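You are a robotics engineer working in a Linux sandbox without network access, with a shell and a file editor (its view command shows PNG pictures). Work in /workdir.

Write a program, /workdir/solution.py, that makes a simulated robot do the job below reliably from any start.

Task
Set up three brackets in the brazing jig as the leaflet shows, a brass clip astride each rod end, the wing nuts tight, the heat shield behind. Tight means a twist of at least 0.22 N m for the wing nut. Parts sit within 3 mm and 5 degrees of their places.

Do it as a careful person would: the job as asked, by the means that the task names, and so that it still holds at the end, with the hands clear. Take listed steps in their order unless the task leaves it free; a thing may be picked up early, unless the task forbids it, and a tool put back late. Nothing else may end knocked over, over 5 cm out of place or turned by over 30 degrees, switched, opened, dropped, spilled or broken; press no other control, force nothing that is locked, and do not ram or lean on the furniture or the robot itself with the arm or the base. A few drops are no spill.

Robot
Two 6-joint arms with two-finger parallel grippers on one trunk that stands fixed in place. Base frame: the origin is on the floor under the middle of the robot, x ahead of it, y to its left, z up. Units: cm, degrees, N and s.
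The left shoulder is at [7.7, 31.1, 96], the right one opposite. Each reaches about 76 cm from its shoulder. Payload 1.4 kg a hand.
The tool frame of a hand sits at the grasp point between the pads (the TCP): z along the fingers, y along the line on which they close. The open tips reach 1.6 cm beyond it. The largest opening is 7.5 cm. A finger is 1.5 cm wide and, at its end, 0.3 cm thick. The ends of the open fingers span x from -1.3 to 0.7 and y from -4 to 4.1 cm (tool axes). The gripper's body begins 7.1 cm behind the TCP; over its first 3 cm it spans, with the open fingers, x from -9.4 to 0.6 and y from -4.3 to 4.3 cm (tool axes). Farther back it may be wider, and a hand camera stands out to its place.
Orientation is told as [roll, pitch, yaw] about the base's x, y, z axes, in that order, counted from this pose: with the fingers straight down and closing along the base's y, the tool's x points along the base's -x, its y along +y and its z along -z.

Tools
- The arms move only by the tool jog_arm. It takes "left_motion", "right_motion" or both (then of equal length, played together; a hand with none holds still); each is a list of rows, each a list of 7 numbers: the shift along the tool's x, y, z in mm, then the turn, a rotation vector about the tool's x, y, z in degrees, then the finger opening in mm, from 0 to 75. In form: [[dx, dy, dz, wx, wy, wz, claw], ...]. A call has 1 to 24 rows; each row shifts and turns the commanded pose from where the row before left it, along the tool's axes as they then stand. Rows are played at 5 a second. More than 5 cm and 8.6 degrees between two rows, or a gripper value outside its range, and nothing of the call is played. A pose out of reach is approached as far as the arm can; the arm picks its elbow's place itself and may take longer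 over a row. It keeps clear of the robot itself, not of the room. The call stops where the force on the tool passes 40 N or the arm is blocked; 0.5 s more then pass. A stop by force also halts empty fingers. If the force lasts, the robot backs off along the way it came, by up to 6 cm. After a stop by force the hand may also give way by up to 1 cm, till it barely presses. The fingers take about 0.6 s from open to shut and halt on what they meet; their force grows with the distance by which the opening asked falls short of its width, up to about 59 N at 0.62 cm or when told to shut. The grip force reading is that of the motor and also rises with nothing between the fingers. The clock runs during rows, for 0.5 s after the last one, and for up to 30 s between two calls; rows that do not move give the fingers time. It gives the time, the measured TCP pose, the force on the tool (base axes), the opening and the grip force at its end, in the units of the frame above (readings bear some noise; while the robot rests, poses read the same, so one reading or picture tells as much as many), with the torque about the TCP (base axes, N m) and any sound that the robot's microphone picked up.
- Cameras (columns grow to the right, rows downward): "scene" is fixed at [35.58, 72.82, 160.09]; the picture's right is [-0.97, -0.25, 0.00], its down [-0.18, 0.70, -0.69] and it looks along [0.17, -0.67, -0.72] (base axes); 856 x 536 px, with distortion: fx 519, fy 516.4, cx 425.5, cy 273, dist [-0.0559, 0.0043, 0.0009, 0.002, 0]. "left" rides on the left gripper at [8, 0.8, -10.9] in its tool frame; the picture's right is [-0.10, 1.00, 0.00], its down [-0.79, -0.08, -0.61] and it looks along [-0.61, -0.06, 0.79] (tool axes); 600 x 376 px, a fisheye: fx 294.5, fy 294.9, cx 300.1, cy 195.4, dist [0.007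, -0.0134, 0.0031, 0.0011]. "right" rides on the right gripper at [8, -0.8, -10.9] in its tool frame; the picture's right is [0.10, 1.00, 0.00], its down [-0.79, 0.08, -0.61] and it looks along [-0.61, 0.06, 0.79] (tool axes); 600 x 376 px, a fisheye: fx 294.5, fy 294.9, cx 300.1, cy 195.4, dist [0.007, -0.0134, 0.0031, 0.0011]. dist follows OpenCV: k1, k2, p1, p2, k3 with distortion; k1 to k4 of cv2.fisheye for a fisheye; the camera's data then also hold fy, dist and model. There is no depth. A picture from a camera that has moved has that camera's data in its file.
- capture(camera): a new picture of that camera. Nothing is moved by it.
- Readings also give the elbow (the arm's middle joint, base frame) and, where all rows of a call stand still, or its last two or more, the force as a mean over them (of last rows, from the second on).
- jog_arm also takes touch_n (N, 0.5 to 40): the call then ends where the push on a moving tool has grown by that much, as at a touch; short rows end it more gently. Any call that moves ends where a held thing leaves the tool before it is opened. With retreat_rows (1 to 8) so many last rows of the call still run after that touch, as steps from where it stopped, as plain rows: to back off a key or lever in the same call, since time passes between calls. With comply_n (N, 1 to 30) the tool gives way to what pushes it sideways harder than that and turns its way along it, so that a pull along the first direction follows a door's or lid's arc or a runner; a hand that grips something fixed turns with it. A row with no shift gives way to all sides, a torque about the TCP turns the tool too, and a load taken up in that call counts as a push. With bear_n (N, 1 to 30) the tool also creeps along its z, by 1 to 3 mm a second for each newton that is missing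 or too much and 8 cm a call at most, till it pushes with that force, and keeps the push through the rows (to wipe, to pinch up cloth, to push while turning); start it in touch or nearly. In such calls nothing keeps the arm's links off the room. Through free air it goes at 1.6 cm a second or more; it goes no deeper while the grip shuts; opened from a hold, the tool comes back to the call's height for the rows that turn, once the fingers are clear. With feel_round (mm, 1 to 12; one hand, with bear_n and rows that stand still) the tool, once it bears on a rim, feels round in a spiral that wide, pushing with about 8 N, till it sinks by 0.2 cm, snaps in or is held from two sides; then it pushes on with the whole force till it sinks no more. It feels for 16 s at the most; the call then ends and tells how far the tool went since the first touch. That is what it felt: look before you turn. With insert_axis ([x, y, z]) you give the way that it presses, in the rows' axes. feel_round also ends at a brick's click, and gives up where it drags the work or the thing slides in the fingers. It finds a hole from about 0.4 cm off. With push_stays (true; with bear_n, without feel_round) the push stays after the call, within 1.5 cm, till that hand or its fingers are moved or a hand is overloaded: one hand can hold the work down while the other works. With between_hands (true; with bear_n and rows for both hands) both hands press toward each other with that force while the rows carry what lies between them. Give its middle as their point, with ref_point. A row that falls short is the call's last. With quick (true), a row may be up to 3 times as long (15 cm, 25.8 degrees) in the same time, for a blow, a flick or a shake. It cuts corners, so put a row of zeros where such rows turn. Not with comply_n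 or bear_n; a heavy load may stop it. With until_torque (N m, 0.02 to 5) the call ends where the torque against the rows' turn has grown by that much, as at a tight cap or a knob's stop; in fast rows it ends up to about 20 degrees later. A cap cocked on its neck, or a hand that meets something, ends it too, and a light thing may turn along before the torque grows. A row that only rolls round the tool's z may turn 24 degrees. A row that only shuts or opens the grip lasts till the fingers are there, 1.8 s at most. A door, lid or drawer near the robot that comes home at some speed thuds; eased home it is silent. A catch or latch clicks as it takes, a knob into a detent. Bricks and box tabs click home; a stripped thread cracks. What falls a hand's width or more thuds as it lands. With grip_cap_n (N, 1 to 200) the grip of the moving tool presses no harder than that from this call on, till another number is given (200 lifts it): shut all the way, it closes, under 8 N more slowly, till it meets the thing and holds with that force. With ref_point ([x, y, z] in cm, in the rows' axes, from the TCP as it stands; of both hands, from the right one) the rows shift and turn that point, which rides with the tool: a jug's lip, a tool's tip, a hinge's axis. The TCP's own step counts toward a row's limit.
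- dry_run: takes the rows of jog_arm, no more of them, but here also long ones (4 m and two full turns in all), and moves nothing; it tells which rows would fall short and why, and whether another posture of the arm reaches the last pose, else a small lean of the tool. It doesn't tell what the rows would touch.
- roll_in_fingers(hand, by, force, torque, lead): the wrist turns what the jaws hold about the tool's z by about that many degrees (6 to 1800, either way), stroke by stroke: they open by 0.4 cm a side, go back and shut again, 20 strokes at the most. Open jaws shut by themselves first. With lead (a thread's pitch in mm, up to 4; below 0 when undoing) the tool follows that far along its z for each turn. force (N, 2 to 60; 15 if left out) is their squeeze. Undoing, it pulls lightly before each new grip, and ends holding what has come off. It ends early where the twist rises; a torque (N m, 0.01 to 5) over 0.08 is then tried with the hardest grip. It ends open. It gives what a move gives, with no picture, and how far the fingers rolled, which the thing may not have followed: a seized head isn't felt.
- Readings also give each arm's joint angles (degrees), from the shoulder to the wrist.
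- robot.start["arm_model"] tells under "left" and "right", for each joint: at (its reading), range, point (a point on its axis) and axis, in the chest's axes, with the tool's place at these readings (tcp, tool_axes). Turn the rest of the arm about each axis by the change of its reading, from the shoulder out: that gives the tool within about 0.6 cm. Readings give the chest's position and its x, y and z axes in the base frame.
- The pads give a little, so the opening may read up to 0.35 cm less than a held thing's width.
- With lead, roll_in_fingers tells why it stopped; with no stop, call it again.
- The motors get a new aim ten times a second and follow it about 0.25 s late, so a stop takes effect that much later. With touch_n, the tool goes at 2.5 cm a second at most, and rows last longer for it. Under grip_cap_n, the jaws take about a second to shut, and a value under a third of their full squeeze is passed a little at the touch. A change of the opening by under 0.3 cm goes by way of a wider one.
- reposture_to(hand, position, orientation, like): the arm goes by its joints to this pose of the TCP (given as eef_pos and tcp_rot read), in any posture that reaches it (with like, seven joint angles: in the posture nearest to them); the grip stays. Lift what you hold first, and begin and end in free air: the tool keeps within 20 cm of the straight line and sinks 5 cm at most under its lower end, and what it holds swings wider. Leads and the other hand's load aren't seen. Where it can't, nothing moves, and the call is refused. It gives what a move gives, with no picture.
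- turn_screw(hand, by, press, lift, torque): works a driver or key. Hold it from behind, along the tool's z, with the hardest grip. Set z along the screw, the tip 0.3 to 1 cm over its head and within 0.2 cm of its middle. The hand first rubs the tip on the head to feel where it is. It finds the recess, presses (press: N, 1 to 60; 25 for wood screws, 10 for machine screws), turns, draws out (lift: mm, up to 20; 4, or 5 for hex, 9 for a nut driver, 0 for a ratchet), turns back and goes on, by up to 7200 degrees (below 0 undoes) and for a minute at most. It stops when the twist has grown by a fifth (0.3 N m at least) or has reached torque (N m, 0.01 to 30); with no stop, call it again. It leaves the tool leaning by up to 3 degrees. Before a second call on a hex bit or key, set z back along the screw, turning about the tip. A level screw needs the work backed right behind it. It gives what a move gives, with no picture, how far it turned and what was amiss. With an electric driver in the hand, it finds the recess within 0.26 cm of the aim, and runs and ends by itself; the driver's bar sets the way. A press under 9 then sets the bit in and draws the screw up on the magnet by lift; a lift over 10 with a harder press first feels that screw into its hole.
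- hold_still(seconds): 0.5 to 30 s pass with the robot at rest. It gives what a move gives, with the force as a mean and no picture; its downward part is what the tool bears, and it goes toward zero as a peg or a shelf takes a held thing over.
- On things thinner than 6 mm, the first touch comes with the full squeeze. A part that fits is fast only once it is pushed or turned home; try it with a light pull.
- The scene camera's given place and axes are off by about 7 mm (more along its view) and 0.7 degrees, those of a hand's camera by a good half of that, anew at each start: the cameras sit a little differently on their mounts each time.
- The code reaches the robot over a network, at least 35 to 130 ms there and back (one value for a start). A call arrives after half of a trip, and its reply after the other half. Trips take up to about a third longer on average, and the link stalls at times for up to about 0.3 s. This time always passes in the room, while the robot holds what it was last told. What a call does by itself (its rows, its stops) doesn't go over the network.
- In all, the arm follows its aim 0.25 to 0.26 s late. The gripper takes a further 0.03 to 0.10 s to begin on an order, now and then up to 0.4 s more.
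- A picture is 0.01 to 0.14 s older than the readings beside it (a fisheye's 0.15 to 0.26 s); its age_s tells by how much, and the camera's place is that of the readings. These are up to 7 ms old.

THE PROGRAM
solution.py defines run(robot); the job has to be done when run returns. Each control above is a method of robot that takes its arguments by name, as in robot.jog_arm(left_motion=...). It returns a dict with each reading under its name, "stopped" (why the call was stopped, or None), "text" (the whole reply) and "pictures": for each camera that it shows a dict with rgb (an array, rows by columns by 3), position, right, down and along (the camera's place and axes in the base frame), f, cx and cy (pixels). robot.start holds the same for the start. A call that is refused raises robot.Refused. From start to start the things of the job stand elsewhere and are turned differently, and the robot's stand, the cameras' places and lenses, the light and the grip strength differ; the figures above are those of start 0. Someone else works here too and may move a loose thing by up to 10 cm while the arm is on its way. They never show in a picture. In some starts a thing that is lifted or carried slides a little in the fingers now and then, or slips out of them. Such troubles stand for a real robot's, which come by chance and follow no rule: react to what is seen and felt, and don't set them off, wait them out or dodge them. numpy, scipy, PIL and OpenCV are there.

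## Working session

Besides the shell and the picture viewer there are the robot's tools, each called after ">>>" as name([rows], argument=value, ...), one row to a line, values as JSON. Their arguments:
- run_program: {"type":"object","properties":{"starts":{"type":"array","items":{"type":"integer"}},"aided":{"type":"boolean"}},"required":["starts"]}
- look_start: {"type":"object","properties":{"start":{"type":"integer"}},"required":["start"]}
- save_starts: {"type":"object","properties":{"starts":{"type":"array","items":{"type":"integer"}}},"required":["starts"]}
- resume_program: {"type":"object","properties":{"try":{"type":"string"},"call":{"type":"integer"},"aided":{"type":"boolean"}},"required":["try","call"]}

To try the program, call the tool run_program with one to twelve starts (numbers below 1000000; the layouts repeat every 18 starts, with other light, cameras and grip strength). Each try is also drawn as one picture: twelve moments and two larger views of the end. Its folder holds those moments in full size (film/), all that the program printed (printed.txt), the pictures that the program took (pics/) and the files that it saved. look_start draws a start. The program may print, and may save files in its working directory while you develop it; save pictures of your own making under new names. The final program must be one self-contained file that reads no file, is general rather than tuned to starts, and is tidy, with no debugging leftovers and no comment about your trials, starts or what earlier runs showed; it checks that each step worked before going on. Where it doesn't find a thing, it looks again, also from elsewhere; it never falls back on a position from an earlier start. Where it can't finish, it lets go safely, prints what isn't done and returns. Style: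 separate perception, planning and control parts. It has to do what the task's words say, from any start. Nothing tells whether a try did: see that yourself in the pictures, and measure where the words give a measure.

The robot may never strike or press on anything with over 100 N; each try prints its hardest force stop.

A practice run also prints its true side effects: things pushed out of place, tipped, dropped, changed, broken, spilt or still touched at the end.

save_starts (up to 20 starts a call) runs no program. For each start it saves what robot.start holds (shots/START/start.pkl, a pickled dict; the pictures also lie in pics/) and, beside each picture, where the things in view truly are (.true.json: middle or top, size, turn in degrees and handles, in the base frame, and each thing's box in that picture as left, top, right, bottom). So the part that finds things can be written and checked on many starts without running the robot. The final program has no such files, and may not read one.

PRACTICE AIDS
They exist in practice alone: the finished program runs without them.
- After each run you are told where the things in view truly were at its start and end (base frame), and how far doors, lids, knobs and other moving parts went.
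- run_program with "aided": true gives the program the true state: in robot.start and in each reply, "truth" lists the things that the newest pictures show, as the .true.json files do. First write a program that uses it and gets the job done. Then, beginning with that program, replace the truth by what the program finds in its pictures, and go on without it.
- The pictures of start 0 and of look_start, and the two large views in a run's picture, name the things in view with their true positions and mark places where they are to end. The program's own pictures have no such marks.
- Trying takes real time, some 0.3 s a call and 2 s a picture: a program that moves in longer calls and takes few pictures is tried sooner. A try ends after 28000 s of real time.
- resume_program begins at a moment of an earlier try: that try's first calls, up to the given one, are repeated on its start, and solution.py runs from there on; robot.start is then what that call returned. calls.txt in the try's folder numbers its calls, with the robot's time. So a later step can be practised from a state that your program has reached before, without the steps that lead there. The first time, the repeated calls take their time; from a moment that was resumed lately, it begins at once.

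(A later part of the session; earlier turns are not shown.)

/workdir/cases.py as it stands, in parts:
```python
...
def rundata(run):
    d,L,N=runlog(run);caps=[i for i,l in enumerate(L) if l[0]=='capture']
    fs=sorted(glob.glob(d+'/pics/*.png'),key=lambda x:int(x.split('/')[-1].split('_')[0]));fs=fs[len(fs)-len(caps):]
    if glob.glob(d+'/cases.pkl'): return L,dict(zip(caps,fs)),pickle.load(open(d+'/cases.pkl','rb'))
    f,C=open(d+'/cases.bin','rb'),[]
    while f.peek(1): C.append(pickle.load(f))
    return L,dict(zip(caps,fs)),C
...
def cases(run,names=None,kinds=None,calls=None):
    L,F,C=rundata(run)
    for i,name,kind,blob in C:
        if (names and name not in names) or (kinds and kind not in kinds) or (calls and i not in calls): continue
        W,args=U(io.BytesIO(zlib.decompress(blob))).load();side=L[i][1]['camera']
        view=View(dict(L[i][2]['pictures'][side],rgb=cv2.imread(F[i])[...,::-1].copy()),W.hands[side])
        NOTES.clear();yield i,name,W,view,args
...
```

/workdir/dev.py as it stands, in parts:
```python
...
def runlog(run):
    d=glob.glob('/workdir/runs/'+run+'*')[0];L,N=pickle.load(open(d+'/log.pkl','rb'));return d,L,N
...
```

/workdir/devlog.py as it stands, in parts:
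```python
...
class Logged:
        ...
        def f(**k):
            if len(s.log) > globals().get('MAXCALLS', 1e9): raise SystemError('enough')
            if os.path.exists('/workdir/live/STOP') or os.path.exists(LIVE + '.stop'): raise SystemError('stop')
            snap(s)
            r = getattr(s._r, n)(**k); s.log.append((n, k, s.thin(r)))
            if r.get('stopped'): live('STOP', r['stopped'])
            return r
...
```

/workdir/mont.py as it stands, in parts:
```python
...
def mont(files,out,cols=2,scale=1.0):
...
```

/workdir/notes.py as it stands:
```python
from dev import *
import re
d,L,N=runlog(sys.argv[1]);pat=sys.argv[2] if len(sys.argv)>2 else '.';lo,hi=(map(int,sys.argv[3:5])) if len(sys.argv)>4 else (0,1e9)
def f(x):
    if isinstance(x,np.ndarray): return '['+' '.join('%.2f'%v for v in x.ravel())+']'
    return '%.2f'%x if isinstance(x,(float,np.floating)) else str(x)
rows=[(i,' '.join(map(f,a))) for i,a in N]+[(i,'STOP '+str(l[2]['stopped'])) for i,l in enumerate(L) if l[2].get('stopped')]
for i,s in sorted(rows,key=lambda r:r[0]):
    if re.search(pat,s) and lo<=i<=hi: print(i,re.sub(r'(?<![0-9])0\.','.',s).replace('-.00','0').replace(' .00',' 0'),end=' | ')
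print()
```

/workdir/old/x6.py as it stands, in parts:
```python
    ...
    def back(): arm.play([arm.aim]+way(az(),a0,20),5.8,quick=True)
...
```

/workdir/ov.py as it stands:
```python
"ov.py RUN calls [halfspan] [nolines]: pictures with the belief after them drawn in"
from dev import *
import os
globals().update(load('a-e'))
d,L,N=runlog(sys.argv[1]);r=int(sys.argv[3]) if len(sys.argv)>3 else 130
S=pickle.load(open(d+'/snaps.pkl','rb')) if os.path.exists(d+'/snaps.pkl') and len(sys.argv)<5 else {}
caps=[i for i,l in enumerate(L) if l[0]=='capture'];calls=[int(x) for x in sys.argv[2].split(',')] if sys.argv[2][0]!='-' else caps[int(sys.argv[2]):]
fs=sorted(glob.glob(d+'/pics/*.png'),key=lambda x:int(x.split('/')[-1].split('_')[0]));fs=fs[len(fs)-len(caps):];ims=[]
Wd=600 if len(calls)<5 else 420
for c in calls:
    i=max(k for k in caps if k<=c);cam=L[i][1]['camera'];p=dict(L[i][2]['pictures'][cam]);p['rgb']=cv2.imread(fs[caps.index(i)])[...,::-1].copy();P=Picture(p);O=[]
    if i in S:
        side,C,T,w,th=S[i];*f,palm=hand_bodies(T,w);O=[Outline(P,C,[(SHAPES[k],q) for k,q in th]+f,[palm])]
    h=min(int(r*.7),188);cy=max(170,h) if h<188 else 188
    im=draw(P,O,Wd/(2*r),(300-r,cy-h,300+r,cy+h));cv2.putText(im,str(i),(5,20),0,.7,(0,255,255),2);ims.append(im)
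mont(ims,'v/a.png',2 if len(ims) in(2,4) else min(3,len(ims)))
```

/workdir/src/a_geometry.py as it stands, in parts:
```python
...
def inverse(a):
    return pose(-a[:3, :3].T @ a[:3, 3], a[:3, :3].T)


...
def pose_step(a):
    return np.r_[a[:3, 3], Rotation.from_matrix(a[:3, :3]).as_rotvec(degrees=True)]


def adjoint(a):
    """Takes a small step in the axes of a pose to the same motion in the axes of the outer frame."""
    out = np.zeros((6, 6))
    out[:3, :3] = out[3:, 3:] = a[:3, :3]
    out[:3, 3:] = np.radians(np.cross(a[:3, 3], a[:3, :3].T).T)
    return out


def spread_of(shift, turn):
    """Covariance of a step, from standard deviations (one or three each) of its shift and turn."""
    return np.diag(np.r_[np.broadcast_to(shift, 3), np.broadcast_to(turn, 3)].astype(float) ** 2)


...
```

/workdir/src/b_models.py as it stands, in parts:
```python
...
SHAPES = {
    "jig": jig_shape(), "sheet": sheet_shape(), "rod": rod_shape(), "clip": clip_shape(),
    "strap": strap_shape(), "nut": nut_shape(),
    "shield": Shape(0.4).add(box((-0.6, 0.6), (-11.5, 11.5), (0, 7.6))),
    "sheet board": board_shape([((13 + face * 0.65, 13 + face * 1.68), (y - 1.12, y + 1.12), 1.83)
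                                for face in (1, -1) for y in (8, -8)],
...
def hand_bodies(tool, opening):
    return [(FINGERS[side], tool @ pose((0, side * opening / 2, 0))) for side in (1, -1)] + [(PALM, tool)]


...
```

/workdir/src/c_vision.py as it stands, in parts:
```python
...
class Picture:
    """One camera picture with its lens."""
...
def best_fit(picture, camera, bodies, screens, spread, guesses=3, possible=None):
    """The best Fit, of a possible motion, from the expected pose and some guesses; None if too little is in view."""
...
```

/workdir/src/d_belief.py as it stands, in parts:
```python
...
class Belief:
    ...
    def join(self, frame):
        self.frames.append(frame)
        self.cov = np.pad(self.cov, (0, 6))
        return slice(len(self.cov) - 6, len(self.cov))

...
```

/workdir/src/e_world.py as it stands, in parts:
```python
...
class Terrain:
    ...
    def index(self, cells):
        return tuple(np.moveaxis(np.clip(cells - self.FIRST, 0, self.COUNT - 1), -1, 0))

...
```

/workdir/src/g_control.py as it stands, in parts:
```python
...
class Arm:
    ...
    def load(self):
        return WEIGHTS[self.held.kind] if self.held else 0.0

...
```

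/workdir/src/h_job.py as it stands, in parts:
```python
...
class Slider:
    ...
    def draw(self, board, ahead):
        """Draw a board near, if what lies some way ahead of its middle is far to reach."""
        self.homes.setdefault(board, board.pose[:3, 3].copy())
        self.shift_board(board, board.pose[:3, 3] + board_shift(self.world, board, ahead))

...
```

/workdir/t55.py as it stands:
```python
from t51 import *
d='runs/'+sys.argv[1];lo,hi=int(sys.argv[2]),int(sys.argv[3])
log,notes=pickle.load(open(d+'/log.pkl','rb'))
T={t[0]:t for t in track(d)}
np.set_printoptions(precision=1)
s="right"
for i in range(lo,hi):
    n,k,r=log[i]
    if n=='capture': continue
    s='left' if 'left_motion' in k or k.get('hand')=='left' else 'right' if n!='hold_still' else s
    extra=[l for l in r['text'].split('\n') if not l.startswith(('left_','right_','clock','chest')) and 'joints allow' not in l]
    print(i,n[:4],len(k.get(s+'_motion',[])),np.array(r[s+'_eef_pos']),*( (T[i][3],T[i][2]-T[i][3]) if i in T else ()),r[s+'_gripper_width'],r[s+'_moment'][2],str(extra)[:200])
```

View /workdir/v/a.png

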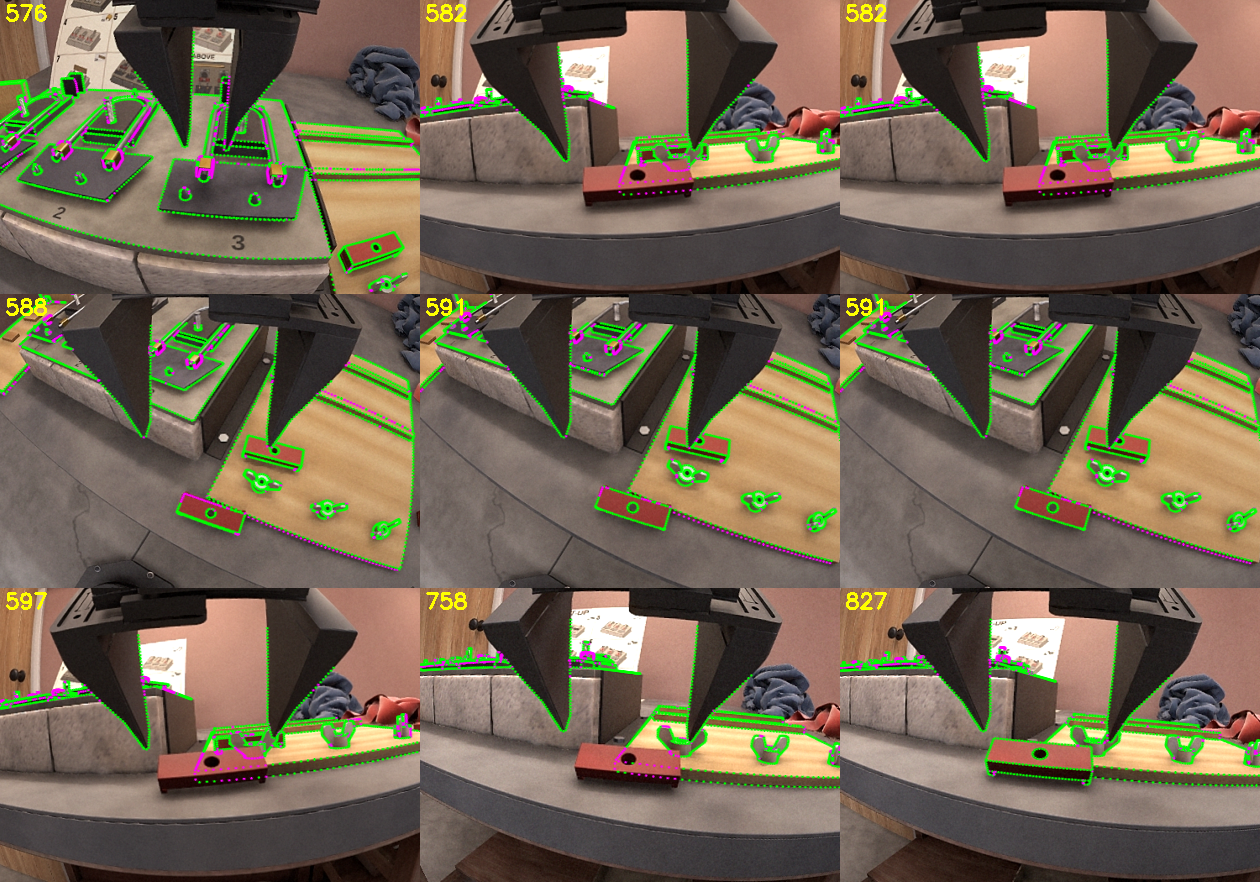

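```bash
cd /workdir && python3 notes.py 039_start206 '^(leg|trouble|grip|held|miss|sink|down|STOP|recover|resync|shield|recog|wall|level|right)' 916 975 | cut -c1-4000; python3 t55.py 039_start206 950 964; python3 notes.py 039_start206 '^(leg|trouble|grip|held|STOP|resync|down)' 500 530| cut -c1-2000; python3 t55.py 039_start206 513 528 | cut -c1-170; python3 ov.py 039_start206 930,940,957,965 200
```

```text
919 recognise .92 [.19 .02 .04 -.17 .07 -.12] | 919 shield seen False [13.16 .03 .05 -.18 .10 -.11] | 919 shield left [.00 .12 7.58] (2, 20, 28) | 926 sink [-.04 .07 1.64] .09 | 927 sink [-.06 -.01 .95] .19 | 928 sink [.08 .07 .24] .18 | 929 sink [.13 0 .04] .25 | 930 grip shield 1.20 1.15 49.70 [.02 -.15 .04 1.40 .80 .27] | 933 held shield .84 [-3.86 -.09 6.54 -109.79 109.08 -29.88] | 937 held shield .87 [-3.90 -.13 6.55 -109.56 108.89 -29.74] | 940 held shield .95 [-3.97 -.15 6.53 -109.30 108.38 -30.08] | 940 miss [1.71 -1.37 7.66] [-4.02 -6.48 .95] | 943 held shield .92 [-4.10 -.15 6.54 -108.79 107.96 -30.81] | 943 miss [-.40 -.08 2.28] [.60 .25 -.06] | 944 sink [-.34 .16 1.49] -.09 | 945 sink [-.08 .05 1.53] -.05 | 946 sink [-.15 .04 .80] -.14 | 947 sink [-.17 .10 .58] .34 | 948 sink [-.22 .14 .50] .56 | 949 sink [-.20 .10 .46] .82 | 951 held shield .93 [-4.19 -.15 6.55 -108.40 107.60 -31.39] | 951 down [-.22 .22 .54 1.66 1.22 -.16] | 952 wall [.16 .34 .98 -1.31 1.51 1.33] | 953 level [.36 .27 .87 -1.02 1.15 1.62] | 956 held shield .97 [-4.22 -.17 6.54 -108.25 107.36 -31.47] | 956 level [-.02 -.02 1.12 -.82 .39 .83] | 957 right [7.44 -.37 8.53] | 958 right [8.43 -.27 7.48] | 959 right [9.12 -.26 6.79] | 960 recover stopped in row 5 (left hand): the held thing left the tool;  | 960 STOP stopped in row 5 (left hand): the held thing left the tool; the commanded pose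 is now the measured one | 965 recognise .23 [.01 .18 -.03 .28 -.11 .22] | 965 recognise .23 [-.01 .24 -.10 -2.64 .42 .89] | 965 recognise .23 [-.05 .17 .06 -1.18 .91 -1.45] | 968 recognise .33 [.01 -.15 0 -.14 .33 .06] | 968 recognise .30 [.07 -.88 .01 1.24 .39 -.28] | 968 recognise .10 [.00 .88 .18 -2.85 .21 1.62] | 971 recognise .01 [.35 .98 .24 -.52 2.53 .69] | 974 recognise .10 [.03 .05 -.01 -.17 -.24 -.13] | 
950 hold 0 [ 26.4 -35.4 109. ] 7.5 -0.02 ['stops so far: 2, the hardest at 40 N']
952 jog_ 10 [57.9 -4.2 90.4] [ -23.    61.3   44.7   47.6  -27.4 -116.1] [ 0.7  1.7 -0.3  1.6  5.1  0.7] 1.15 0.71 ['stops so far: 2, the hardest at 40 N']
953 jog_ 10 [58.  -4.6 89.8] [ -24.    63.6   39.7   51.3  -24.3 -115.8] [0.5 1.6 0.5 2.  4.6 1.3] 1.15 0.71 ['stops so far: 2, the hardest at 40 N']
954 jog_ 10 [57.6 -5.2 89.9] [ -24.8   63.3   40.    51.1  -23.8 -115.7] [ 0.1  0.9 -0.1 -0.6  0.6  1.4] 1.15 0.53 ['stops so far: 2, the hardest at 40 N']
955 hold 0 [57.6 -5.2 89.9] 1.15 0.5 ['stops so far: 2, the hardest at 40 N']
957 jog_ 7 [59.3 -5.4 90.4] [ -24.8   65.1   36.1   49.4  -21.3 -114.2] [0.  0.7 0.3 1.  0.2 0.3] 2.29 0.2 ['stops so far: 2, the hardest at 40 N']
958 jog_ 6 [60.3 -5.3 89.4] [ -25.    65.7   37.4   45.6  -18.5 -112.9] [-0.   0.5  0.2  1.1 -0.   0.4] 2.79 0.06 ['stops so far: 2, the hardest at 40 N']
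959 jog_ 6 [61.1 -5.3 88.8] [ -25.1   66.    38.5   42.3  -16.5 -112.1] [-0.   0.8 -0.4  1.3  0.5  0.9] 3.36 0.02 ['stops so far: 2, the hardest at 40 N']
960 jog_ 7 [60.8 -5.1 89.5] 3.32 -0.05 ['stops so far: 2, the hardest at 40 N', 'stopped in row 5 (left hand): the held thing left the tool; the commanded pose is now the measured one']
961 repo 0 [60.8 -5.1 89.5] 3.3 -0.04 ['stops so far: 2, the hardest at 40 N']
962 jog_ 24 [55.8  0.1 94.5] [-26.5  50.7  45.9  46.9 -18.1   8.9] [-0.  -0.5  0.4  0.1 -0.5  1.1] 7.5 0.07 ['heard: thud', 'stops so far: 2, the hardest at 40 N']
963 jog_ 4 [55.8  0.7 92.6] [-26.7  48.8  53.1  42.1 -18.1  19.5] [-0.  -0.3  0.  -0.7 -0.5  0.8] 7.5 0.07 ['stops so far: 2, the hardest at 40 N']
509 leg strap 2 right 6.34 [36.73 -8.43 74.69] 31.10 6.38 | 516 STOP stopped in row 3 (right hand): the force on the tool passed its limit at 40 N (the readings are from after the stop); the commanded pose is now the measured one | 525 STOP stopped in row 1 (right hand): the force on the tool passed its limit at 40 N (the readings are from after the stop); the commanded pose is now the measured one | 526 grip strap 6.38 6.70 .10 [.78 .14 -.37 6.06 6.12 .32] | 529 held strap .91 [-.49 .06 2.41 -1.93 -155.98 5.36] | 
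513 jog_ 4 [35.9 -8.1 79.1] [ 40.   20.9 132.   -4.8 -12.9  17.3] [-0.1  1.1  0.3 -2.5  0.8  0.3] 7.46 -0.62 []
514 hold 0 [35.9 -8.1 79. ] 7.46 -0.57 []
516 jog_ 3 [35.8 -8.  79. ] 7.48 -0.25 ['stops so far: 1, the hardest at 40 N', 'stopped in row 3 (right hand): the force on the tool passed its limit at 40 N (the readin
517 repo 0 [35.7 -8.  79. ] 7.5 -0.11 ['stops so far: 1, the hardest at 40 N']
518 jog_ 3 [35.5 -8.1 78.2] [ 40.8  22.5 131.6  -4.5 -13.9  17.8] [-0.1  0.2 -0.  -1.2  0.1 -0. ] 7.5 -0.04 ['stops so far: 1, the hardest at 40 N']
519 jog_ 2 [35.5 -8.1 78.1] [ 40.8  23.  131.1  -3.9 -13.9  17.8] [-0.   0.4 -0.5 -1.4  0.2  0. ] 7.5 -0.15 ['stops so far: 1, the hardest at 40 N']
520 jog_ 3 [35.5 -8.1 78.1] [ 41.   23.5 129.8  -2.  -14.5  18.3] [-0.1  0.4 -0.2 -2.9  0.7 -0.4] 7.5 -0.25 ['stops so far: 1, the hardest at 40 N']
521 jog_ 3 [35.5 -8.1 78. ] [ 41.1  24.1 128.8  -0.5 -14.8  18.7] [-0.   0.5 -0.2 -3.9  0.9 -0.6] 7.5 -0.29 ['stops so far: 1, the hardest at 40 N']
522 jog_ 3 [35.5 -8.1 77.9] [ 41.3  24.6 127.7   0.9 -15.3  18.9] [-0.1  0.6 -0.4 -4.8  1.3 -0.7] 7.5 -0.36 ['stops so far: 1, the hardest at 40 N']
523 jog_ 4 [35.4 -8.  77.3] [ 41.8  26.2 126.7   1.7 -16.1  19.6] [-0.3  0.9 -0.3 -6.6  2.  -1.2] 7.48 -0.7 ['stops so far: 1, the hardest at 40 N']
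524 jog_ 3 [35.3 -8.  76.9] [ 42.2  27.5 125.8   2.7 -16.8  20.4] [-0.5  1.2 -0.5 -7.8  2.7 -1.8] 7.48 -0.68 ['stops so far: 1, the hardest at 40 N']
525 jog_ 2 [35.  -7.7 76.9] 6.7 -0.04 ['stops so far: 2, the hardest at 40 N', 'stopped in row 1 (right hand): the force on the tool passed its limit at 40 N (the reading
526 repo 0 [35.  -7.6 76.9] 6.7 -0.01 ['stops so far: 2, the hardest at 40 N']
527 jog_ 6 [35.  -7.6 79.4] [ 42.2  23.2 124.1   9.  -15.7  21.2] [ 0.  -0.4 -0.1  0.4 -0.6  0.4] 6.36 0.07 ['stops so far: 2, the hardest at 40 N']
```

View /workdir/v/a.png

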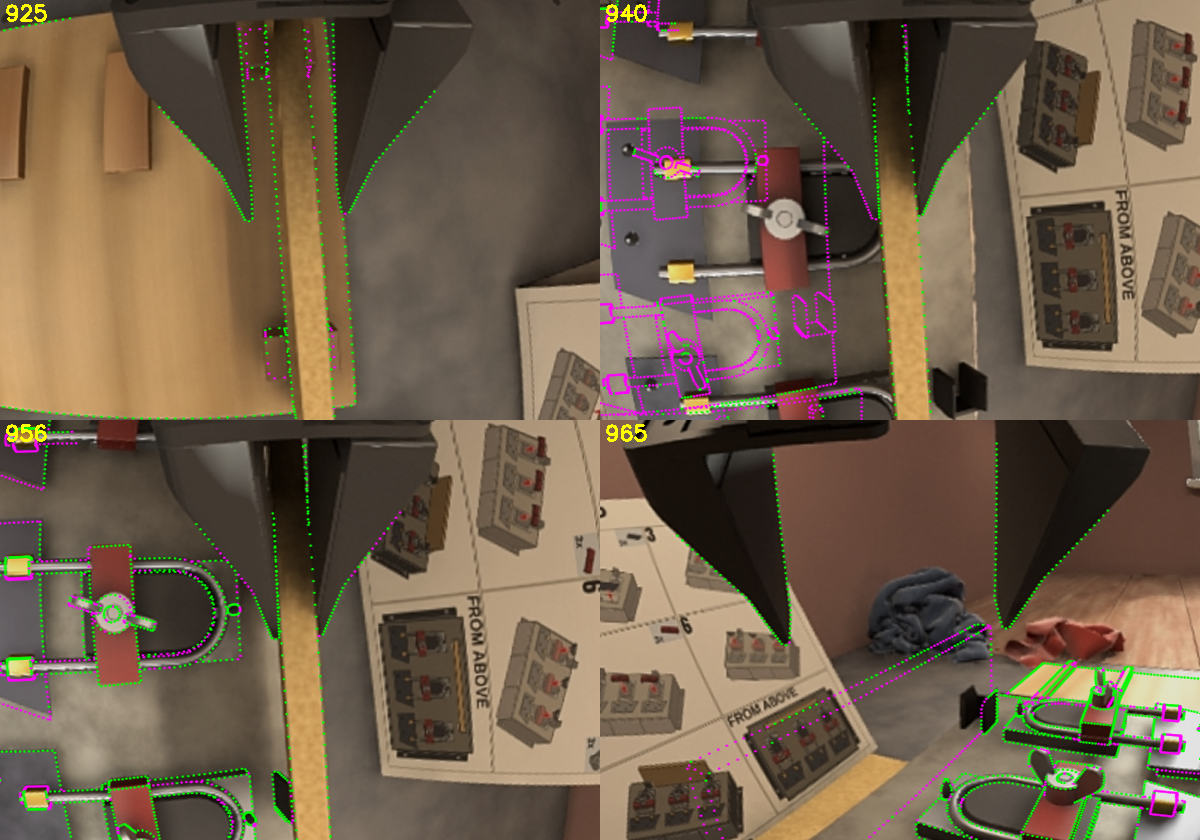

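```bash
cd /workdir && python3 notes.py 039_start206 '^(fix|held|wider)' 926 957 | cut -c1-2000; python3 t55.py 039_start206 931 945 | cut -c1-150; python3 - <<'E'
import pickle,numpy as np
np.set_printoptions(precision=2,suppress=True,linewidth=200)
S=pickle.load(open('/workdir/runs/039_start206/snaps.pkl','rb'))
for i in sorted(S):
    if 905<i<970:
        side,C,T,w,th=S[i];print(i,T[:3,3],C[:3,3],[(k,q[:3,3]) for k,q in th if k in('jig','sheet board','shield')])
E
python3 ov.py 039_start206 933,937,943,951 300
```

```text
933 fix sheet board .48 .91 | 933 held shield .84 [-3.86 -.09 6.54 -109.79 109.08 -29.88] | 937 fix jig .18 .30 | 937 held shield .87 [-3.90 -.13 6.55 -109.56 108.89 -29.74] | 940 fix jig .02 .14 | 940 held shield .95 [-3.97 -.15 6.53 -109.30 108.38 -30.08] | 943 fix jig .42 .51 | 943 held shield .92 [-4.10 -.15 6.54 -108.79 107.96 -30.81] | 951 fix jig .58 .54 | 951 held shield .93 [-4.19 -.15 6.55 -108.40 107.60 -31.39] | 956 fix jig .64 .72 | 956 held shield .97 [-4.22 -.17 6.54 -108.25 107.36 -31.47] | 
931 jog_ 7 [54.4 28.6 86.4] [ 12.8  68.7  35.3  86.9 -30.2 -74.1] [-0.  -0.5  0.3  0.1 -1.2 -0.5] 1.15 -0.03 ['stops so far: 2, the hardest at 40 N']
932 hold 0 [54.4 28.6 86.4] 1.15 -0.06 ['stops so far: 2, the hardest at 40 N']
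934 jog_ 24 [57.8 -4.6 93.2] [ -24.2   67.8   23.1   64.8  -23.5 -115.3] [ 0.1  3.4 -8.1  2.3 -0.2 -0.4] 1.15 -0.11 ['stops so far: 2, the hardest at 
935 jog_ 1 [57.9 -4.7 92.7] [ -24.3   68.6   22.6   64.5  -23.5 -115.4] [ 0.1  3.7 -7.6  2.9 -0.3 -0.3] 1.15 -0.1 ['stops so far: 2, the hardest at 40
936 hold 0 [57.8 -4.6 92.4] 1.15 -0.06 ['stops so far: 2, the hardest at 40 N']
938 jog_ 4 [58.1 -5.5 92.9] [ -24.9   61.4   38.4   51.4  -23.7 -115.8] [ 0.   1.2 -0.7 -0.4 -0.9 -0.5] 1.18 0.15 ['stops so far: 2, the hardest at 40
939 hold 0 [58.9 -6.  96.2] 1.15 0.98 ['stops so far: 2, the hardest at 40 N']
941 jog_ 10 [57.7 -5.3 91.9] [ -24.7   62.9   37.    53.5  -24.4 -115.7] [ 0.1  0.   0.4 -0.5  0.2  0.5] 1.15 0.02 ['stops so far: 2, the hardest at 4
942 hold 0 [57.6 -5.3 91.8] 1.15 0.03 ['stops so far: 2, the hardest at 40 N']
944 jog_ 3 [57.7 -5.1 91.1] [ -24.5   63.8   36.7   53.9  -24.3 -115.5] [ 0.   0.   0.5 -1.5 -0.   0.4] 1.15 0.03 ['stops so far: 2, the hardest at 40
916 [41.22 29.29 90.34] [ 33.77  30.31 102.64] [('jig', array([50.63, -5.52, 81.23])), ('sheet board', array([39.68, 29.01, 74.89])), ('shield', array([52.68, 28.98, 74.89]))]
919 [51.26 29.59 90.01] [41.13 34.47 99.05] [('jig', array([50.63, -5.51, 81.23])), ('sheet board', array([39.77, 29.04, 74.89])), ('shield', array([52.93, 29.02, 74.94]))]
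922 [52.27 29.12 84.79] [50.85 27.46 99.05] [('jig', array([50.63, -5.51, 81.23])), ('sheet board', array([39.8 , 29.04, 74.89])), ('shield', array([52.91, 29.03, 74.97]))]
925 [52.58 29.2  84.28] [51.25 27.66 98.56] [('jig', array([50.63, -5.51, 81.23])), ('sheet board', array([39.81, 29.05, 74.89])), ('shield', array([52.89, 29.03, 74.98]))]
933 [52.87 29.21 86.  ] [ 51.26  27.67 100.25] [('jig', array([50.63, -5.51, 81.23])), ('sheet board', array([39.83, 29.05, 74.89])), ('shield', array([53.36, 29.25, 78.42]))]
937 [57.19 -4.84 93.93] [ 52.23  -5.88 107.43] [('jig', array([50.63, -5.51, 81.23])), ('sheet board', array([39.83, 29.05, 74.89])), ('shield', array([59.52, -5.04, 86.68]))]
940 [58.02 -6.35 97.82] [ 51.1   -5.89 110.47] [('jig', array([50.63, -5.51, 81.23])), ('sheet board', array([39.83, 29.05, 74.89])), ('shield', array([61.42, -7.29, 91.04]))]
943 [56.7  -5.65 92.92] [ 51.29  -6.09 106.28] [('jig', array([50.63, -5.51, 81.23])), ('sheet board', array([39.83, 29.05, 74.89])), ('shield', array([59.32, -6.01, 85.66]))]
951 [56.86 -5.49 91.16] [ 51.67  -6.04 104.61] [('jig', array([50.64, -5.51, 81.23])), ('sheet board', array([39.83, 29.04, 74.89])), ('shield', array([59.37, -5.71, 83.8 ]))]
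956 [56.74 -5.32 91.21] [ 51.38  -5.83 104.59] [('jig', array([50.64, -5.51, 81.23])), ('sheet board', array([39.83, 29.03, 74.89])), ('shield', array([59.37, -5.53, 83.88]))]
965 [55.34  0.03 93.77] [47.26 11.78 95.96] [('jig', array([50.64, -5.51, 81.23])), ('sheet board', array([39.83, 29.03, 74.89])), ('shield', array([59.64, -5.52, 81.23]))]
968 [53.03 -4.11 94.76] [39.28 -0.2  96.7 ] [('jig', array([50.64, -5.51, 81.23])), ('sheet board', array([39.83, 29.03, 74.89])), ('shield', array([59.64, -5.52, 81.23]))]
```

View /workdir/v/a.png

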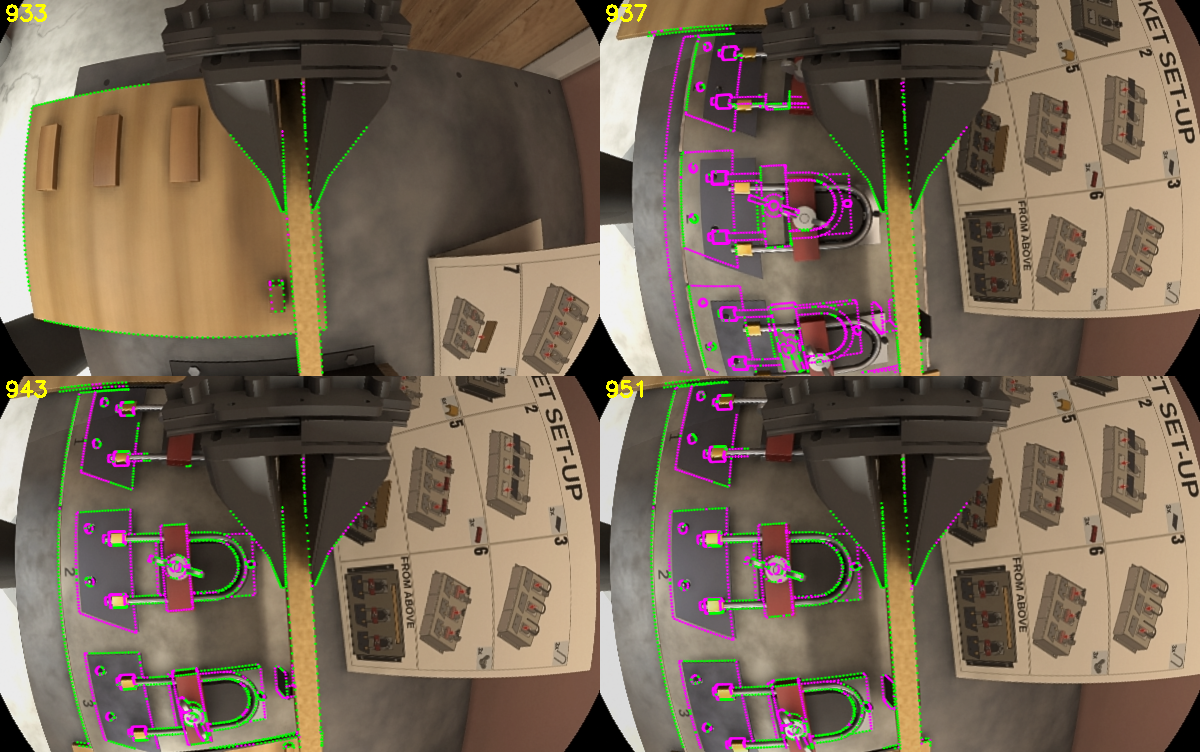

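```bash
cd /workdir && for s in 200 201 203 204 206 207 208 209; do python3 - $s <<'E'
import pickle,sys,numpy as np
L,N=pickle.load(open('/workdir/runs/039_start%s/log.pkl'%sys.argv[1],'rb'))
i0=[i for i,a in N if a[0]=='shield'][0]
print(sys.argv[1],[(a[1],np.round(a[2],0).tolist(),a[3]) for i,a in N if a[0]=='shield'],' '.join('%d:%s %.2f/%.2f'%(i,a[1][:1],a[2],a[3] or 0) for i,a in N if a[0]=='fix' and i0<=i<i0+45))
F=[(i,a[1][:1],round(max(a[2],a[3] or 0),2)) for i,a in N if a[0]=='fix'];print('   n',len(F),'poor',[f for f in F if f[2]<.6])
E
done; sed -n 140,202p src/b_models.py
```

```text
200 [('left', [0.0, 4.0, 8.0], (0, 0, 4))] 954:s 0.77/0.78 957:s 0.72/0.80 960:s 0.80/0.81 967:s 0.85/0.93 970:j 0.45/0.53 973:j 0.55/0.73 984:j 0.76/0.77 989:j 0.71/0.74 995:j 0.78/0.80 998:j 0.76/0.77
   n 201 poor [(970, 'j', 0.53)]
201 [('left', [0.0, 4.0, 8.0], (0, 14, 20))] 1097:s 0.81/0.82 1100:s 0.76/0.80 1103:s 0.81/0.83 1110:s 0.86/0.93 1114:j 0.41/0.53 1117:j 0.48/0.53 1131:j 0.72/0.76 1136:j 0.46/0.54
   n 202 poor [(1114, 'j', 0.53), (1117, 'j', 0.53), (1136, 'j', 0.54)]
203 [('left', [0.0, -0.0, 8.0], (4, 42, 54))] 1425:s 0.78/0.79 1428:s 0.85/0.92 1431:s 0.87/0.92 1439:s 0.89/0.94 1443:j 0.48/0.52 1446:j 0.41/0.47 1453:j 0.50/0.55 1458:j 0.50/0.56 1465:j 0.62/0.75
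   n 263 poor [(1443, 'j', 0.52), (1446, 'j', 0.47), (1453, 'j', 0.55), (1458, 'j', 0.56)]
204 [('left', [0.0, 0.0, 8.0], (2, 20, 28))] 1132:s 0.85/0.86 1135:s 0.85/0.88 1138:s 0.85/0.88 1145:s 0.88/0.94 1149:j 0.42/0.55 1152:j 0.54/0.56 1160:j 0.70/0.55 1165:j 0.52/0.57 1174:j 0.78/0.73
   n 245 poor [(1149, 'j', 0.55), (1152, 'j', 0.56), (1165, 'j', 0.57)]
206 [('left', [0.0, 0.0, 8.0], (2, 20, 28))] 919:s 0.84/0.86 922:s 0.67/0.83 925:s 0.50/0.82 933:s 0.48/0.91 937:j 0.18/0.30 940:j 0.02/0.14 943:j 0.42/0.51 951:j 0.58/0.54 956:j 0.64/0.72
   n 183 poor [(937, 'j', 0.3), (940, 'j', 0.14), (943, 'j', 0.51), (951, 'j', 0.58)]
207 [('left', [0.0, 4.0, 8.0], (0, 12, 18))] 906:s 0.79/0.77 909:s 0.74/0.80 912:s 0.79/0.80 919:s 0.86/0.92 923:j 0.48/0.57 926:j 0.80/0.81 936:j 0.67/0.58 941:j 0.47/0.55 949:j 0.79/0.81
   n 182 poor [(923, 'j', 0.57), (941, 'j', 0.55)]
208 [('left', [0.0, 0.0, 8.0], (4, 38, 52))] 1018:s 0.88/0.82 1021:s 0.74/0.84 1024:s 0.83/0.85 1031:s 0.82/0.93 1035:j 0.52/0.61 1038:j 0.35/0.51 1046:j 0.57/0.63 1051:j 0.47/0.53 1059:j 0.53/0.61
   n 203 poor [(649, 's', 0.55), (777, 's', 0.58), (1038, 'j', 0.51), (1051, 'j', 0.53)]
209 [('left', [0.0, 0.0, 8.0], (2, 24, 34))] 961:s 0.79/0.80 964:s 0.83/0.87 967:s 0.86/0.87 974:s 0.86/0.93 977:j 0.39/0.54 980:j 0.51/0.56 987:j 0.70/0.72 992:j 0.45/0.54 1001:j 0.77/0.78 1004:s 0.61/0.64
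   n 172 poor [(449, 'j', 0.59), (558, 'j', 0.58), (977, 'j', 0.54), (980, 'j', 0.56), (992, 'j', 0.54)]
    sides *= np.sign(((PAD.mean(0) - PAD) * sides).sum(1))[:, None]
    return (points @ sides.T - (PAD * sides).sum(1)).min(-1)


def hand_bodies(tool, opening):
    return [(FINGERS[side], tool @ pose((0, side * opening / 2, 0))) for side in (1, -1)] + [(PALM, tool)]


DOWN = np.diag([-1.0, 1.0, -1.0])
SHOULDERS = {"left": np.array([6.0, 30.0, 96.0]), "right": np.array([6.0, -30.0, 96.0])}
UPPER_ARM, FOREARM, ELBOW_BEND = 26.4, math.hypot(24.5, 6.0), math.degrees(math.atan2(6.0, 24.5))
WRIST_LINK, TOOL_OFFSET = 7.4, np.array([4.4, 0.0, 16.63])
JOINT_LIMITS = np.array([[-100, -40, 14, -88, -84, -118], [100, 100, 165, 88, 84, 118]])


def leaning(azimuth, tilt):
    """The tool's axes when its fingers lean from straight down toward an azimuth."""
    return rot(Z, azimuth) @ rot(Y, -tilt) @ DOWN


def links(joints):
    """The frames of shoulder, elbow, the two wrist joints and tool, seen from the arm's foot."""
    frames = [pose(turn=rot(Z, joints[0])) @ pose((2, 0, 0), rot(Y, joints[1]))]
    frames.append(frames[-1] @ pose((0, 0, UPPER_ARM), rot(Y, joints[2])))
    frames.append(frames[-1] @ pose((-6.0, 0, 24.5), rot(Y, joints[3])))
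    frames.append(frames[-1] @ pose((0, 0, WRIST_LINK), rot(X, -joints[4]) @ rot(Z, joints[5])))
    return frames + [frames[-1] @ pose(TOOL_OFFSET)]


def tool_pose(joints):
    return links(joints)[-1]


def joint_twists(joints):
    """For each joint a column: the step, seen from the arm's foot, by which one degree moves the tool."""
    shoulder, elbow, wrist, flange, _ = links(joints)
    points = np.array([np.zeros(3)] + [frame[:3, 3] for frame in (shoulder, elbow, wrist, flange, flange)])
    axes = np.array([Z, shoulder[:3, 1], elbow[:3, 1], wrist[:3, 1], -wrist[:3, 0], flange[:3, 2]])
    return np.c_[np.radians(np.cross(points, axes)), axes].T


def solve_joints(tools):
    """Joint angles for one tool pose or many, and how far the arm is from being stretched out."""
    turn = tools[..., :3, :3]
    wrist = tools[..., :3, 3] - turn @ TOOL_OFFSET
    swing = np.arctan2(wrist[..., 1], wrist[..., 0])
    c, s = np.cos(swing)[..., None], np.sin(swing)[..., None]
    out, across, up = c * turn[..., 0, :] + s * turn[..., 1, :], c * turn[..., 1, :] - s * turn[..., 0, :], turn[..., 2, :]
    pitch = np.arctan2(out[..., 2], up[..., 2]) % math.tau
    radius = np.hypot(wrist[..., 0], wrist[..., 1]) - 2 - WRIST_LINK * np.sin(pitch)
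    height = wrist[..., 2] - WRIST_LINK * np.cos(pitch)
    reach = np.hypot(radius, height)
    elbow = np.arccos(np.clip((reach ** 2 - UPPER_ARM ** 2 - FOREARM ** 2) / (2 * UPPER_ARM * FOREARM), -1, 1))
    lift = np.arctan2(radius, height) - np.arctan2(FOREARM * np.sin(elbow), UPPER_ARM + FOREARM * np.cos(elbow))
    elbow = elbow + math.radians(ELBOW_BEND)
    joints = [swing, lift, elbow, pitch - lift - elbow, np.arcsin(np.clip(across[..., 2], -1, 1)),
              np.arctan2(across[..., 0], across[..., 1])]
    return np.degrees(np.stack(joints, -1)), UPPER_ARM + FOREARM - reach


def room_to_limits(joints, slack, beyond=0.0):
    """Degrees to the nearest limit of a joint, below zero past it; 1 cm short of the stretched arm counts as 4."""
    return np.minimum(np.minimum(joints - JOINT_LIMITS[0], JOINT_LIMITS[1] - joints).min(-1) + beyond, 6 * slack - 2)
```

```bash
cd /workdir && cat > t57.py <<'E'
from cases import *
ims=[]
for s in sys.argv[1].split(','):
    run='039_start'+s;d,L,N=runlog(run)
    i0=[i for i,a in N if a[0]=='shield'][0];calls=[i for i,a in N if a[0]=='fix' and a[1]=='jig' and i0<=i<i0+40][:5]
    S=pickle.load(open(d+'/snaps.pkl','rb'));caps=[i for i,l in enumerate(L) if l[0]=='capture']
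    fs=sorted(glob.glob(d+'/pics/*.png'),key=lambda x:int(x.split('/')[-1].split('_')[0]));fs=fs[len(fs)-len(caps):]
    for i in calls:
        side,C,T,w,th=S[i];P=Picture(dict(L[i][2]['pictures'][side],rgb=cv2.imread(fs[caps.index(i)])[...,::-1].copy()))
        J=[q for k,q in th if k=='jig'][0];back=inverse(J);out=[]
        for use in (('jig',),('jig','sheet','strap')):
            B=[(SHAPES[k],back@q) for k,q in th if k in use];B.sort(key=lambda b:-b[0].radius)
            Sc=[(SHAPES[k],back@q) for k,q in th if k not in use]+[(a,back@b) for a,b in hand_bodies(T,w)]
            A=adjoint(back@T);t=time.time()
            f=best_fit(P,back@C,B,Sc,A@spread_of(.7,1.8)@A.T,5)
            out.append('%.2f n%3d %s %.1fs'%(f.merit,f.outline.size,pose_step(inverse(back@T)@inverse(f.motion)@back@T),time.time()-t))
            if i==calls[1]: ims.append(draw(P,[f.outline],1))
        print(s,i,*out,sep=' | ')
mont(ims,'v/a.png',2)
E
python3 t57.py 206,201,208
```

```text
206 | 937 | 0.32 n455 [-0.92 -0.19  0.21 -5.78 -1.45 -2.01] 0.4s | 0.67 n730 [-1.13  2.37 -0.03 -0.44  0.31 -0.35] 0.3s
206 | 940 | 0.16 n725 [-0.98 -0.08 -2.1   3.98 -3.18  3.24] 0.3s | 0.09 n889 [-2.72  0.22  0.53  3.47 -1.88  1.13] 0.4s
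206 | 943 | 0.57 n548 [-0.25  0.47  0.04  1.07  0.66 -0.03] 0.3s | 0.78 n665 [-0.19  0.21  0.01 -0.06  0.4  -0.45] 0.3s
206 | 951 | 0.75 n322 [ 0.08  0.23 -0.08  0.61 -0.17  0.6 ] 0.4s | 0.78 n669 [-0.18  0.19 -0.   -0.25  0.58 -0.66] 0.3s
206 | 956 | 0.77 n322 [ 0.19  0.18 -0.06  0.93 -0.61  0.68] 0.3s | 0.75 n693 [-0.04 -0.04  0.37 -1.05 -0.3  -0.98] 0.3s
201 | 1114 | 0.54 n497 [-0.14  0.3   0.    0.81 -0.86  0.78] 0.3s | 0.67 n694 [-0.45 -0.11  0.25 -0.91 -0.31 -0.76] 0.3s
201 | 1117 | 0.54 n487 [-0.25  0.21  0.03  0.75 -0.86  0.56] 0.3s | 0.62 n710 [-0.66  0.03  0.17 -0.32  0.21 -0.92] 0.3s
201 | 1131 | 0.79 n294 [ 0.07  0.    0.07 -0.11 -0.22  0.13] 0.3s | 0.68 n656 [-0.01  0.02  0.1  -0.14 -0.05 -0.31] 0.3s
201 | 1136 | 0.54 n445 [-0.29  0.03 -0.01  0.38 -0.48  0.11] 0.2s | 0.66 n678 [-0.37 -0.    0.04  0.08 -0.32 -0.38] 0.3s
208 | 1035 | 0.65 n371 [-0.13 -0.14  0.14 -0.95  0.01 -0.79] 0.3s | 0.62 n685 [-0.31  0.24 -0.18  0.74  1.2  -0.31] 0.3s
208 | 1038 | 0.50 n570 [-0.33  0.47  0.05  0.24  0.49 -0.36] 0.3s | 0.66 n678 [-0.21  0.42  0.09  0.08 -0.01 -0.08] 0.3s
208 | 1046 | 0.64 n329 [ 0.01  0.06  0.01  0.31 -0.05  0.18] 0.3s | 0.70 n521 [-0.15 -0.09 -0.11 -0.41  0.94 -0.14] 0.3s
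208 | 1051 | 0.54 n403 [-0.51  0.22  0.13  0.02  0.96 -0.62] 0.3s | 0.69 n525 [-0.4   0.13  0.05 -0.29  0.59 -0.48] 0.2s
```

View /workdir/v/a.png

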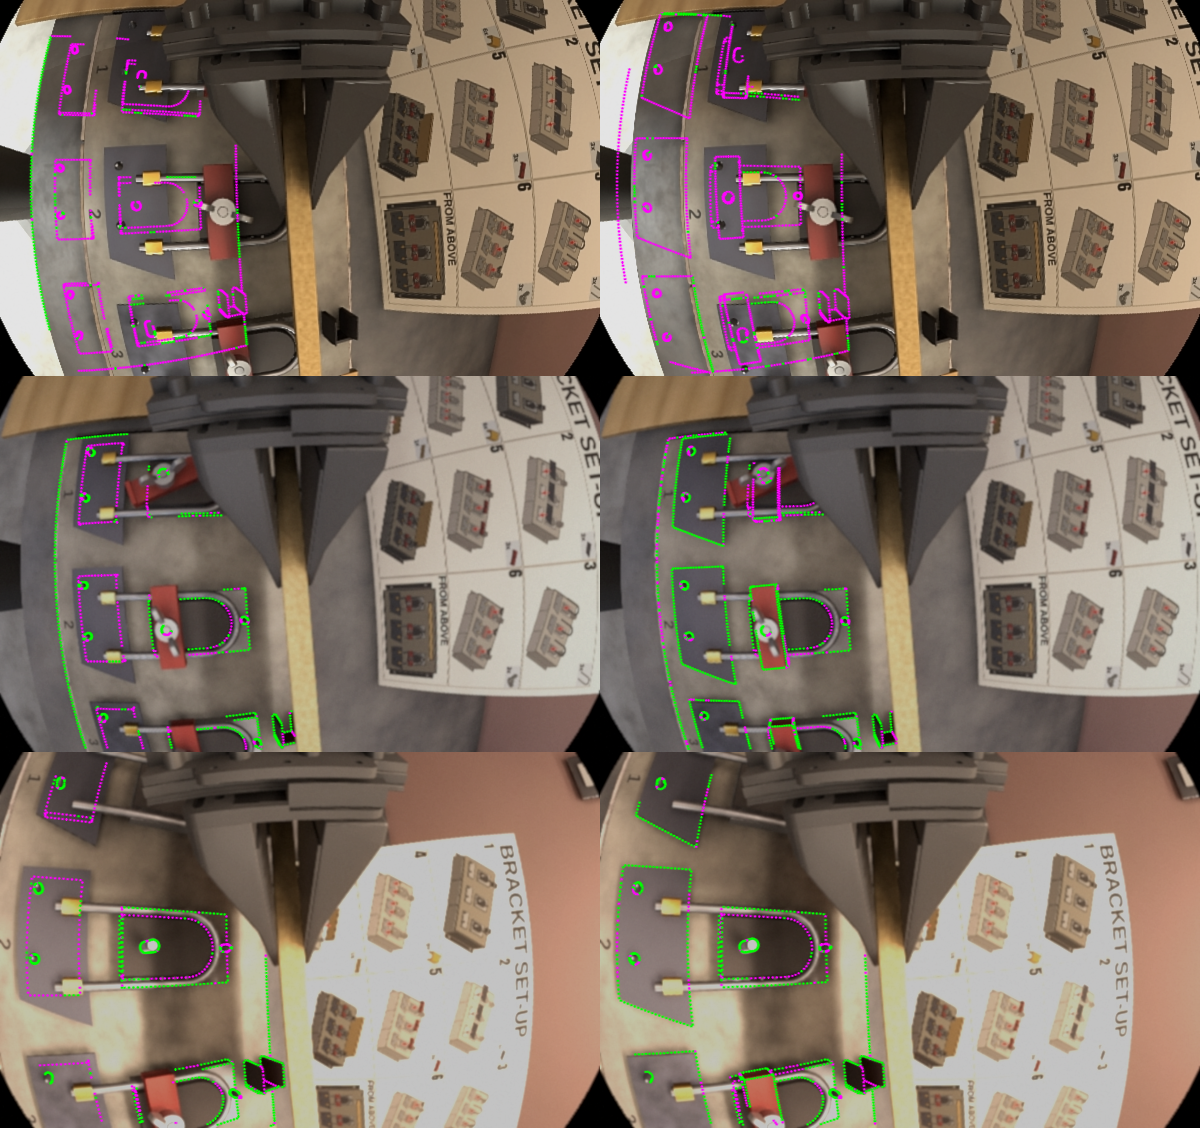

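```bash
cd /workdir && grep -n "def hides" -A22 src/a_geometry.py; grep -n "^51[0-9] \|^52[0-7] " runs/039_start206/calls.txt | cut -c1-40 | tr '\n' ' '; ls runs/039_start206/film; python3 ov.py 039_start206 512,515 300; python3 - <<'E'
import pickle,numpy as np
np.set_printoptions(precision=2,suppress=True,linewidth=200)
S=pickle.load(open('/workdir/runs/039_start206/snaps.pkl','rb'))
for i in (512,515,529): print(i,S[i][2][:3,3],S[i][1][:3,3],S[i][2][:3,2])
L,N=pickle.load(open('/workdir/runs/039_start206/log.pkl','rb'))
for i in range(510,528):
    r=L[i][2]
    if 'right_wrist_force' in r: print(i,r['right_wrist_force'],r['right_moment'],r['right_elbow'],r['right_joint angles'])
E
```

```text
196:    def hides(self, eye, points, slack=0.03):
197-        """Which of the points the body hides from the eye (all in its own frame)."""
198-        hidden = np.zeros(len(points), bool)
199-        lengths = np.linalg.norm(points - eye, axis=1)
200-        rays = (points - eye) / lengths[:, None]
201-        middles, radii = self.balls
202-        along = rays @ (middles - eye).T
203-        close = (((middles - eye) ** 2).sum(1) - along ** 2 < radii ** 2) & (along - radii < lengths[:, None])
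204-        for index in np.flatnonzero(close.any(0)):
205-            planes, near = self.pieces[index][0], np.flatnonzero(close[:, index] & ~hidden)
206-            height = planes[:, :3] @ eye + planes[:, 3] + slack
207-            slope = rays[near] @ planes[:, :3].T
208-            reach = -height / np.where(np.abs(slope) < 1e-9, 1e-9, slope)
209-            enter = np.where(slope < -1e-9, reach, 0).max(1)
210-            leave = np.where(slope >= -1e-9, reach, np.inf).min(1)
211-            hidden[near] = enter < np.minimum(leave, lengths[near] + 5 * min(slack, 0))
212-        return hidden
213-
214-    def gap(self, points):
215-        """About how far each point lies outside the body; below zero inside."""
216-        gaps = np.full(len(points), np.inf)
217-        for planes, _, _, _ in self.pieces:
218-            gaps = np.minimum(gaps, (points @ planes[:, :3].T + planes[:, 3]).max(1))
510:510 788.2 s jog_arm 511:511 789.3 s hold_still 512:512 789.4 s capture 513:513 791.5 s jog_arm 514:514 792.5 s hold_still 515:515 792.7 s capture 516:516 794.4 s jog_arm 517:517 795.2 s reposture_to 518:518 796.4 s jog_arm 519:519 797.4 s jog_arm 520:520 798.6 s jog_arm 521:521 799.8 s jog_arm 522:522 801.0 s jog_arm 523:523 802.5 s jog_arm 524:524 803.7 s jog_arm 525:525 804.5 s jog_arm 526:526 805.3 s reposture_to 527:527 807.1 s jog_arm 00_0s.png
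01_55s.png
02_106s.png
03_177s.png
04_283s.png
05_404s.png
06_617s.png
07_814s.png
08_1006s.png
09_1245s.png
10_1455s.png
11_1712s.png
512 [36.04 -8.96 78.52] [ 24.6  -13.63  83.83] [ 0.47  0.16 -0.87]
515 [36.1  -8.99 78.25] [ 24.58 -13.38  83.63] [ 0.48  0.13 -0.87]
529 [35.27 -8.83 78.48] [ 24.14 -12.14  85.27] [ 0.4   0.03 -0.92]
510 [-2.4, -0.3, 7.1] [-0.22, -0.06, -0.03] [14.39, -22.99, 120.89] [39.7, 19.7, 0.0, 132.7, -5.1, 101.3, 16.8]
511 [-3.1, -1.0, 7.6] [-0.27, -0.13, -0.08] [14.39, -22.99, 120.89] [39.6, 19.7, 0.0, 132.7, -5.2, 101.4, 16.8]
513 [-19.2, -2.0, 28.1] [-1.11, -1.02, -0.62] [14.7, -22.7, 120.69] [40.1, 20.9, 0.0, 132.0, -4.7, 102.9, 17.4]
514 [-18.0, -1.8, 27.3] [-1.18, -0.86, -0.57] [14.7, -22.6, 120.71] [40.1, 20.9, 0.0, 132.0, -4.7, 103.0, 17.4]
516 [-5.6, 1.2, 11.2] [-0.47, -0.47, -0.25] [14.8, -22.53, 120.58] [40.5, 21.2, 0.0, 131.8, -4.5, 103.7, 17.6]
517 [-1.3, -0.2, 4.2] [-0.2, -0.24, -0.11] [14.69, -22.5, 120.6] [40.6, 21.1, 0.0, 131.7, -4.3, 103.7, 17.6]
518 [-4.9, -3.1, 5.5] [-0.12, -0.16, -0.04] [15.2, -22.1, 120.4] [40.8, 22.5, 0.0, 131.7, -4.6, 103.8, 17.8]
519 [-9.1, -4.7, 6.7] [-0.16, -0.36, -0.15] [15.31, -21.99, 120.31] [40.8, 23.0, 0.0, 131.0, -3.8, 104.0, 17.9]
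520 [-9.1, -6.0, 8.1] [-0.11, -0.39, -0.25] [15.51, -21.8, 120.18] [41.0, 23.6, 0.0, 129.8, -2.0, 104.5, 18.4]
521 [-10.8, -6.6, 8.6] [-0.17, -0.51, -0.29] [15.6, -21.6, 120.12] [41.1, 24.1, 0.0, 128.8, -0.6, 104.8, 18.6]
522 [-12.9, -6.8, 11.9] [-0.21, -0.6, -0.36] [15.81, -21.41, 119.99] [41.3, 24.6, 0.0, 127.8, 0.9, 105.3, 19.0]
523 [-21.0, -5.4, 20.6] [-0.74, -1.37, -0.7] [16.2, -20.9, 119.71] [41.8, 26.2, 0.0, 126.8, 1.6, 106.1, 19.6]
524 [-22.9, -6.7, 24.9] [-0.66, -1.38, -0.68] [16.49, -20.5, 119.4] [42.1, 27.4, 0.0, 125.7, 2.7, 106.8, 20.3]
525 [-1.8, 0.3, 4.6] [-0.07, 0.02, -0.04] [16.51, -20.39, 119.4] [42.3, 27.6, 0.0, 125.2, 3.7, 105.8, 21.1]
526 [-1.6, -0.9, 1.5] [0.13, -0.09, -0.01] [16.5, -20.52, 119.39] [42.3, 27.5, 0.0, 125.3, 3.5, 105.6, 21.1]
527 [0.3, 0.3, -4.1] [0.13, 0.0, 0.07] [15.2, -21.72, 120.29] [42.2, 23.2, 0.0, 124.1, 9.0, 105.6, 21.2]
```

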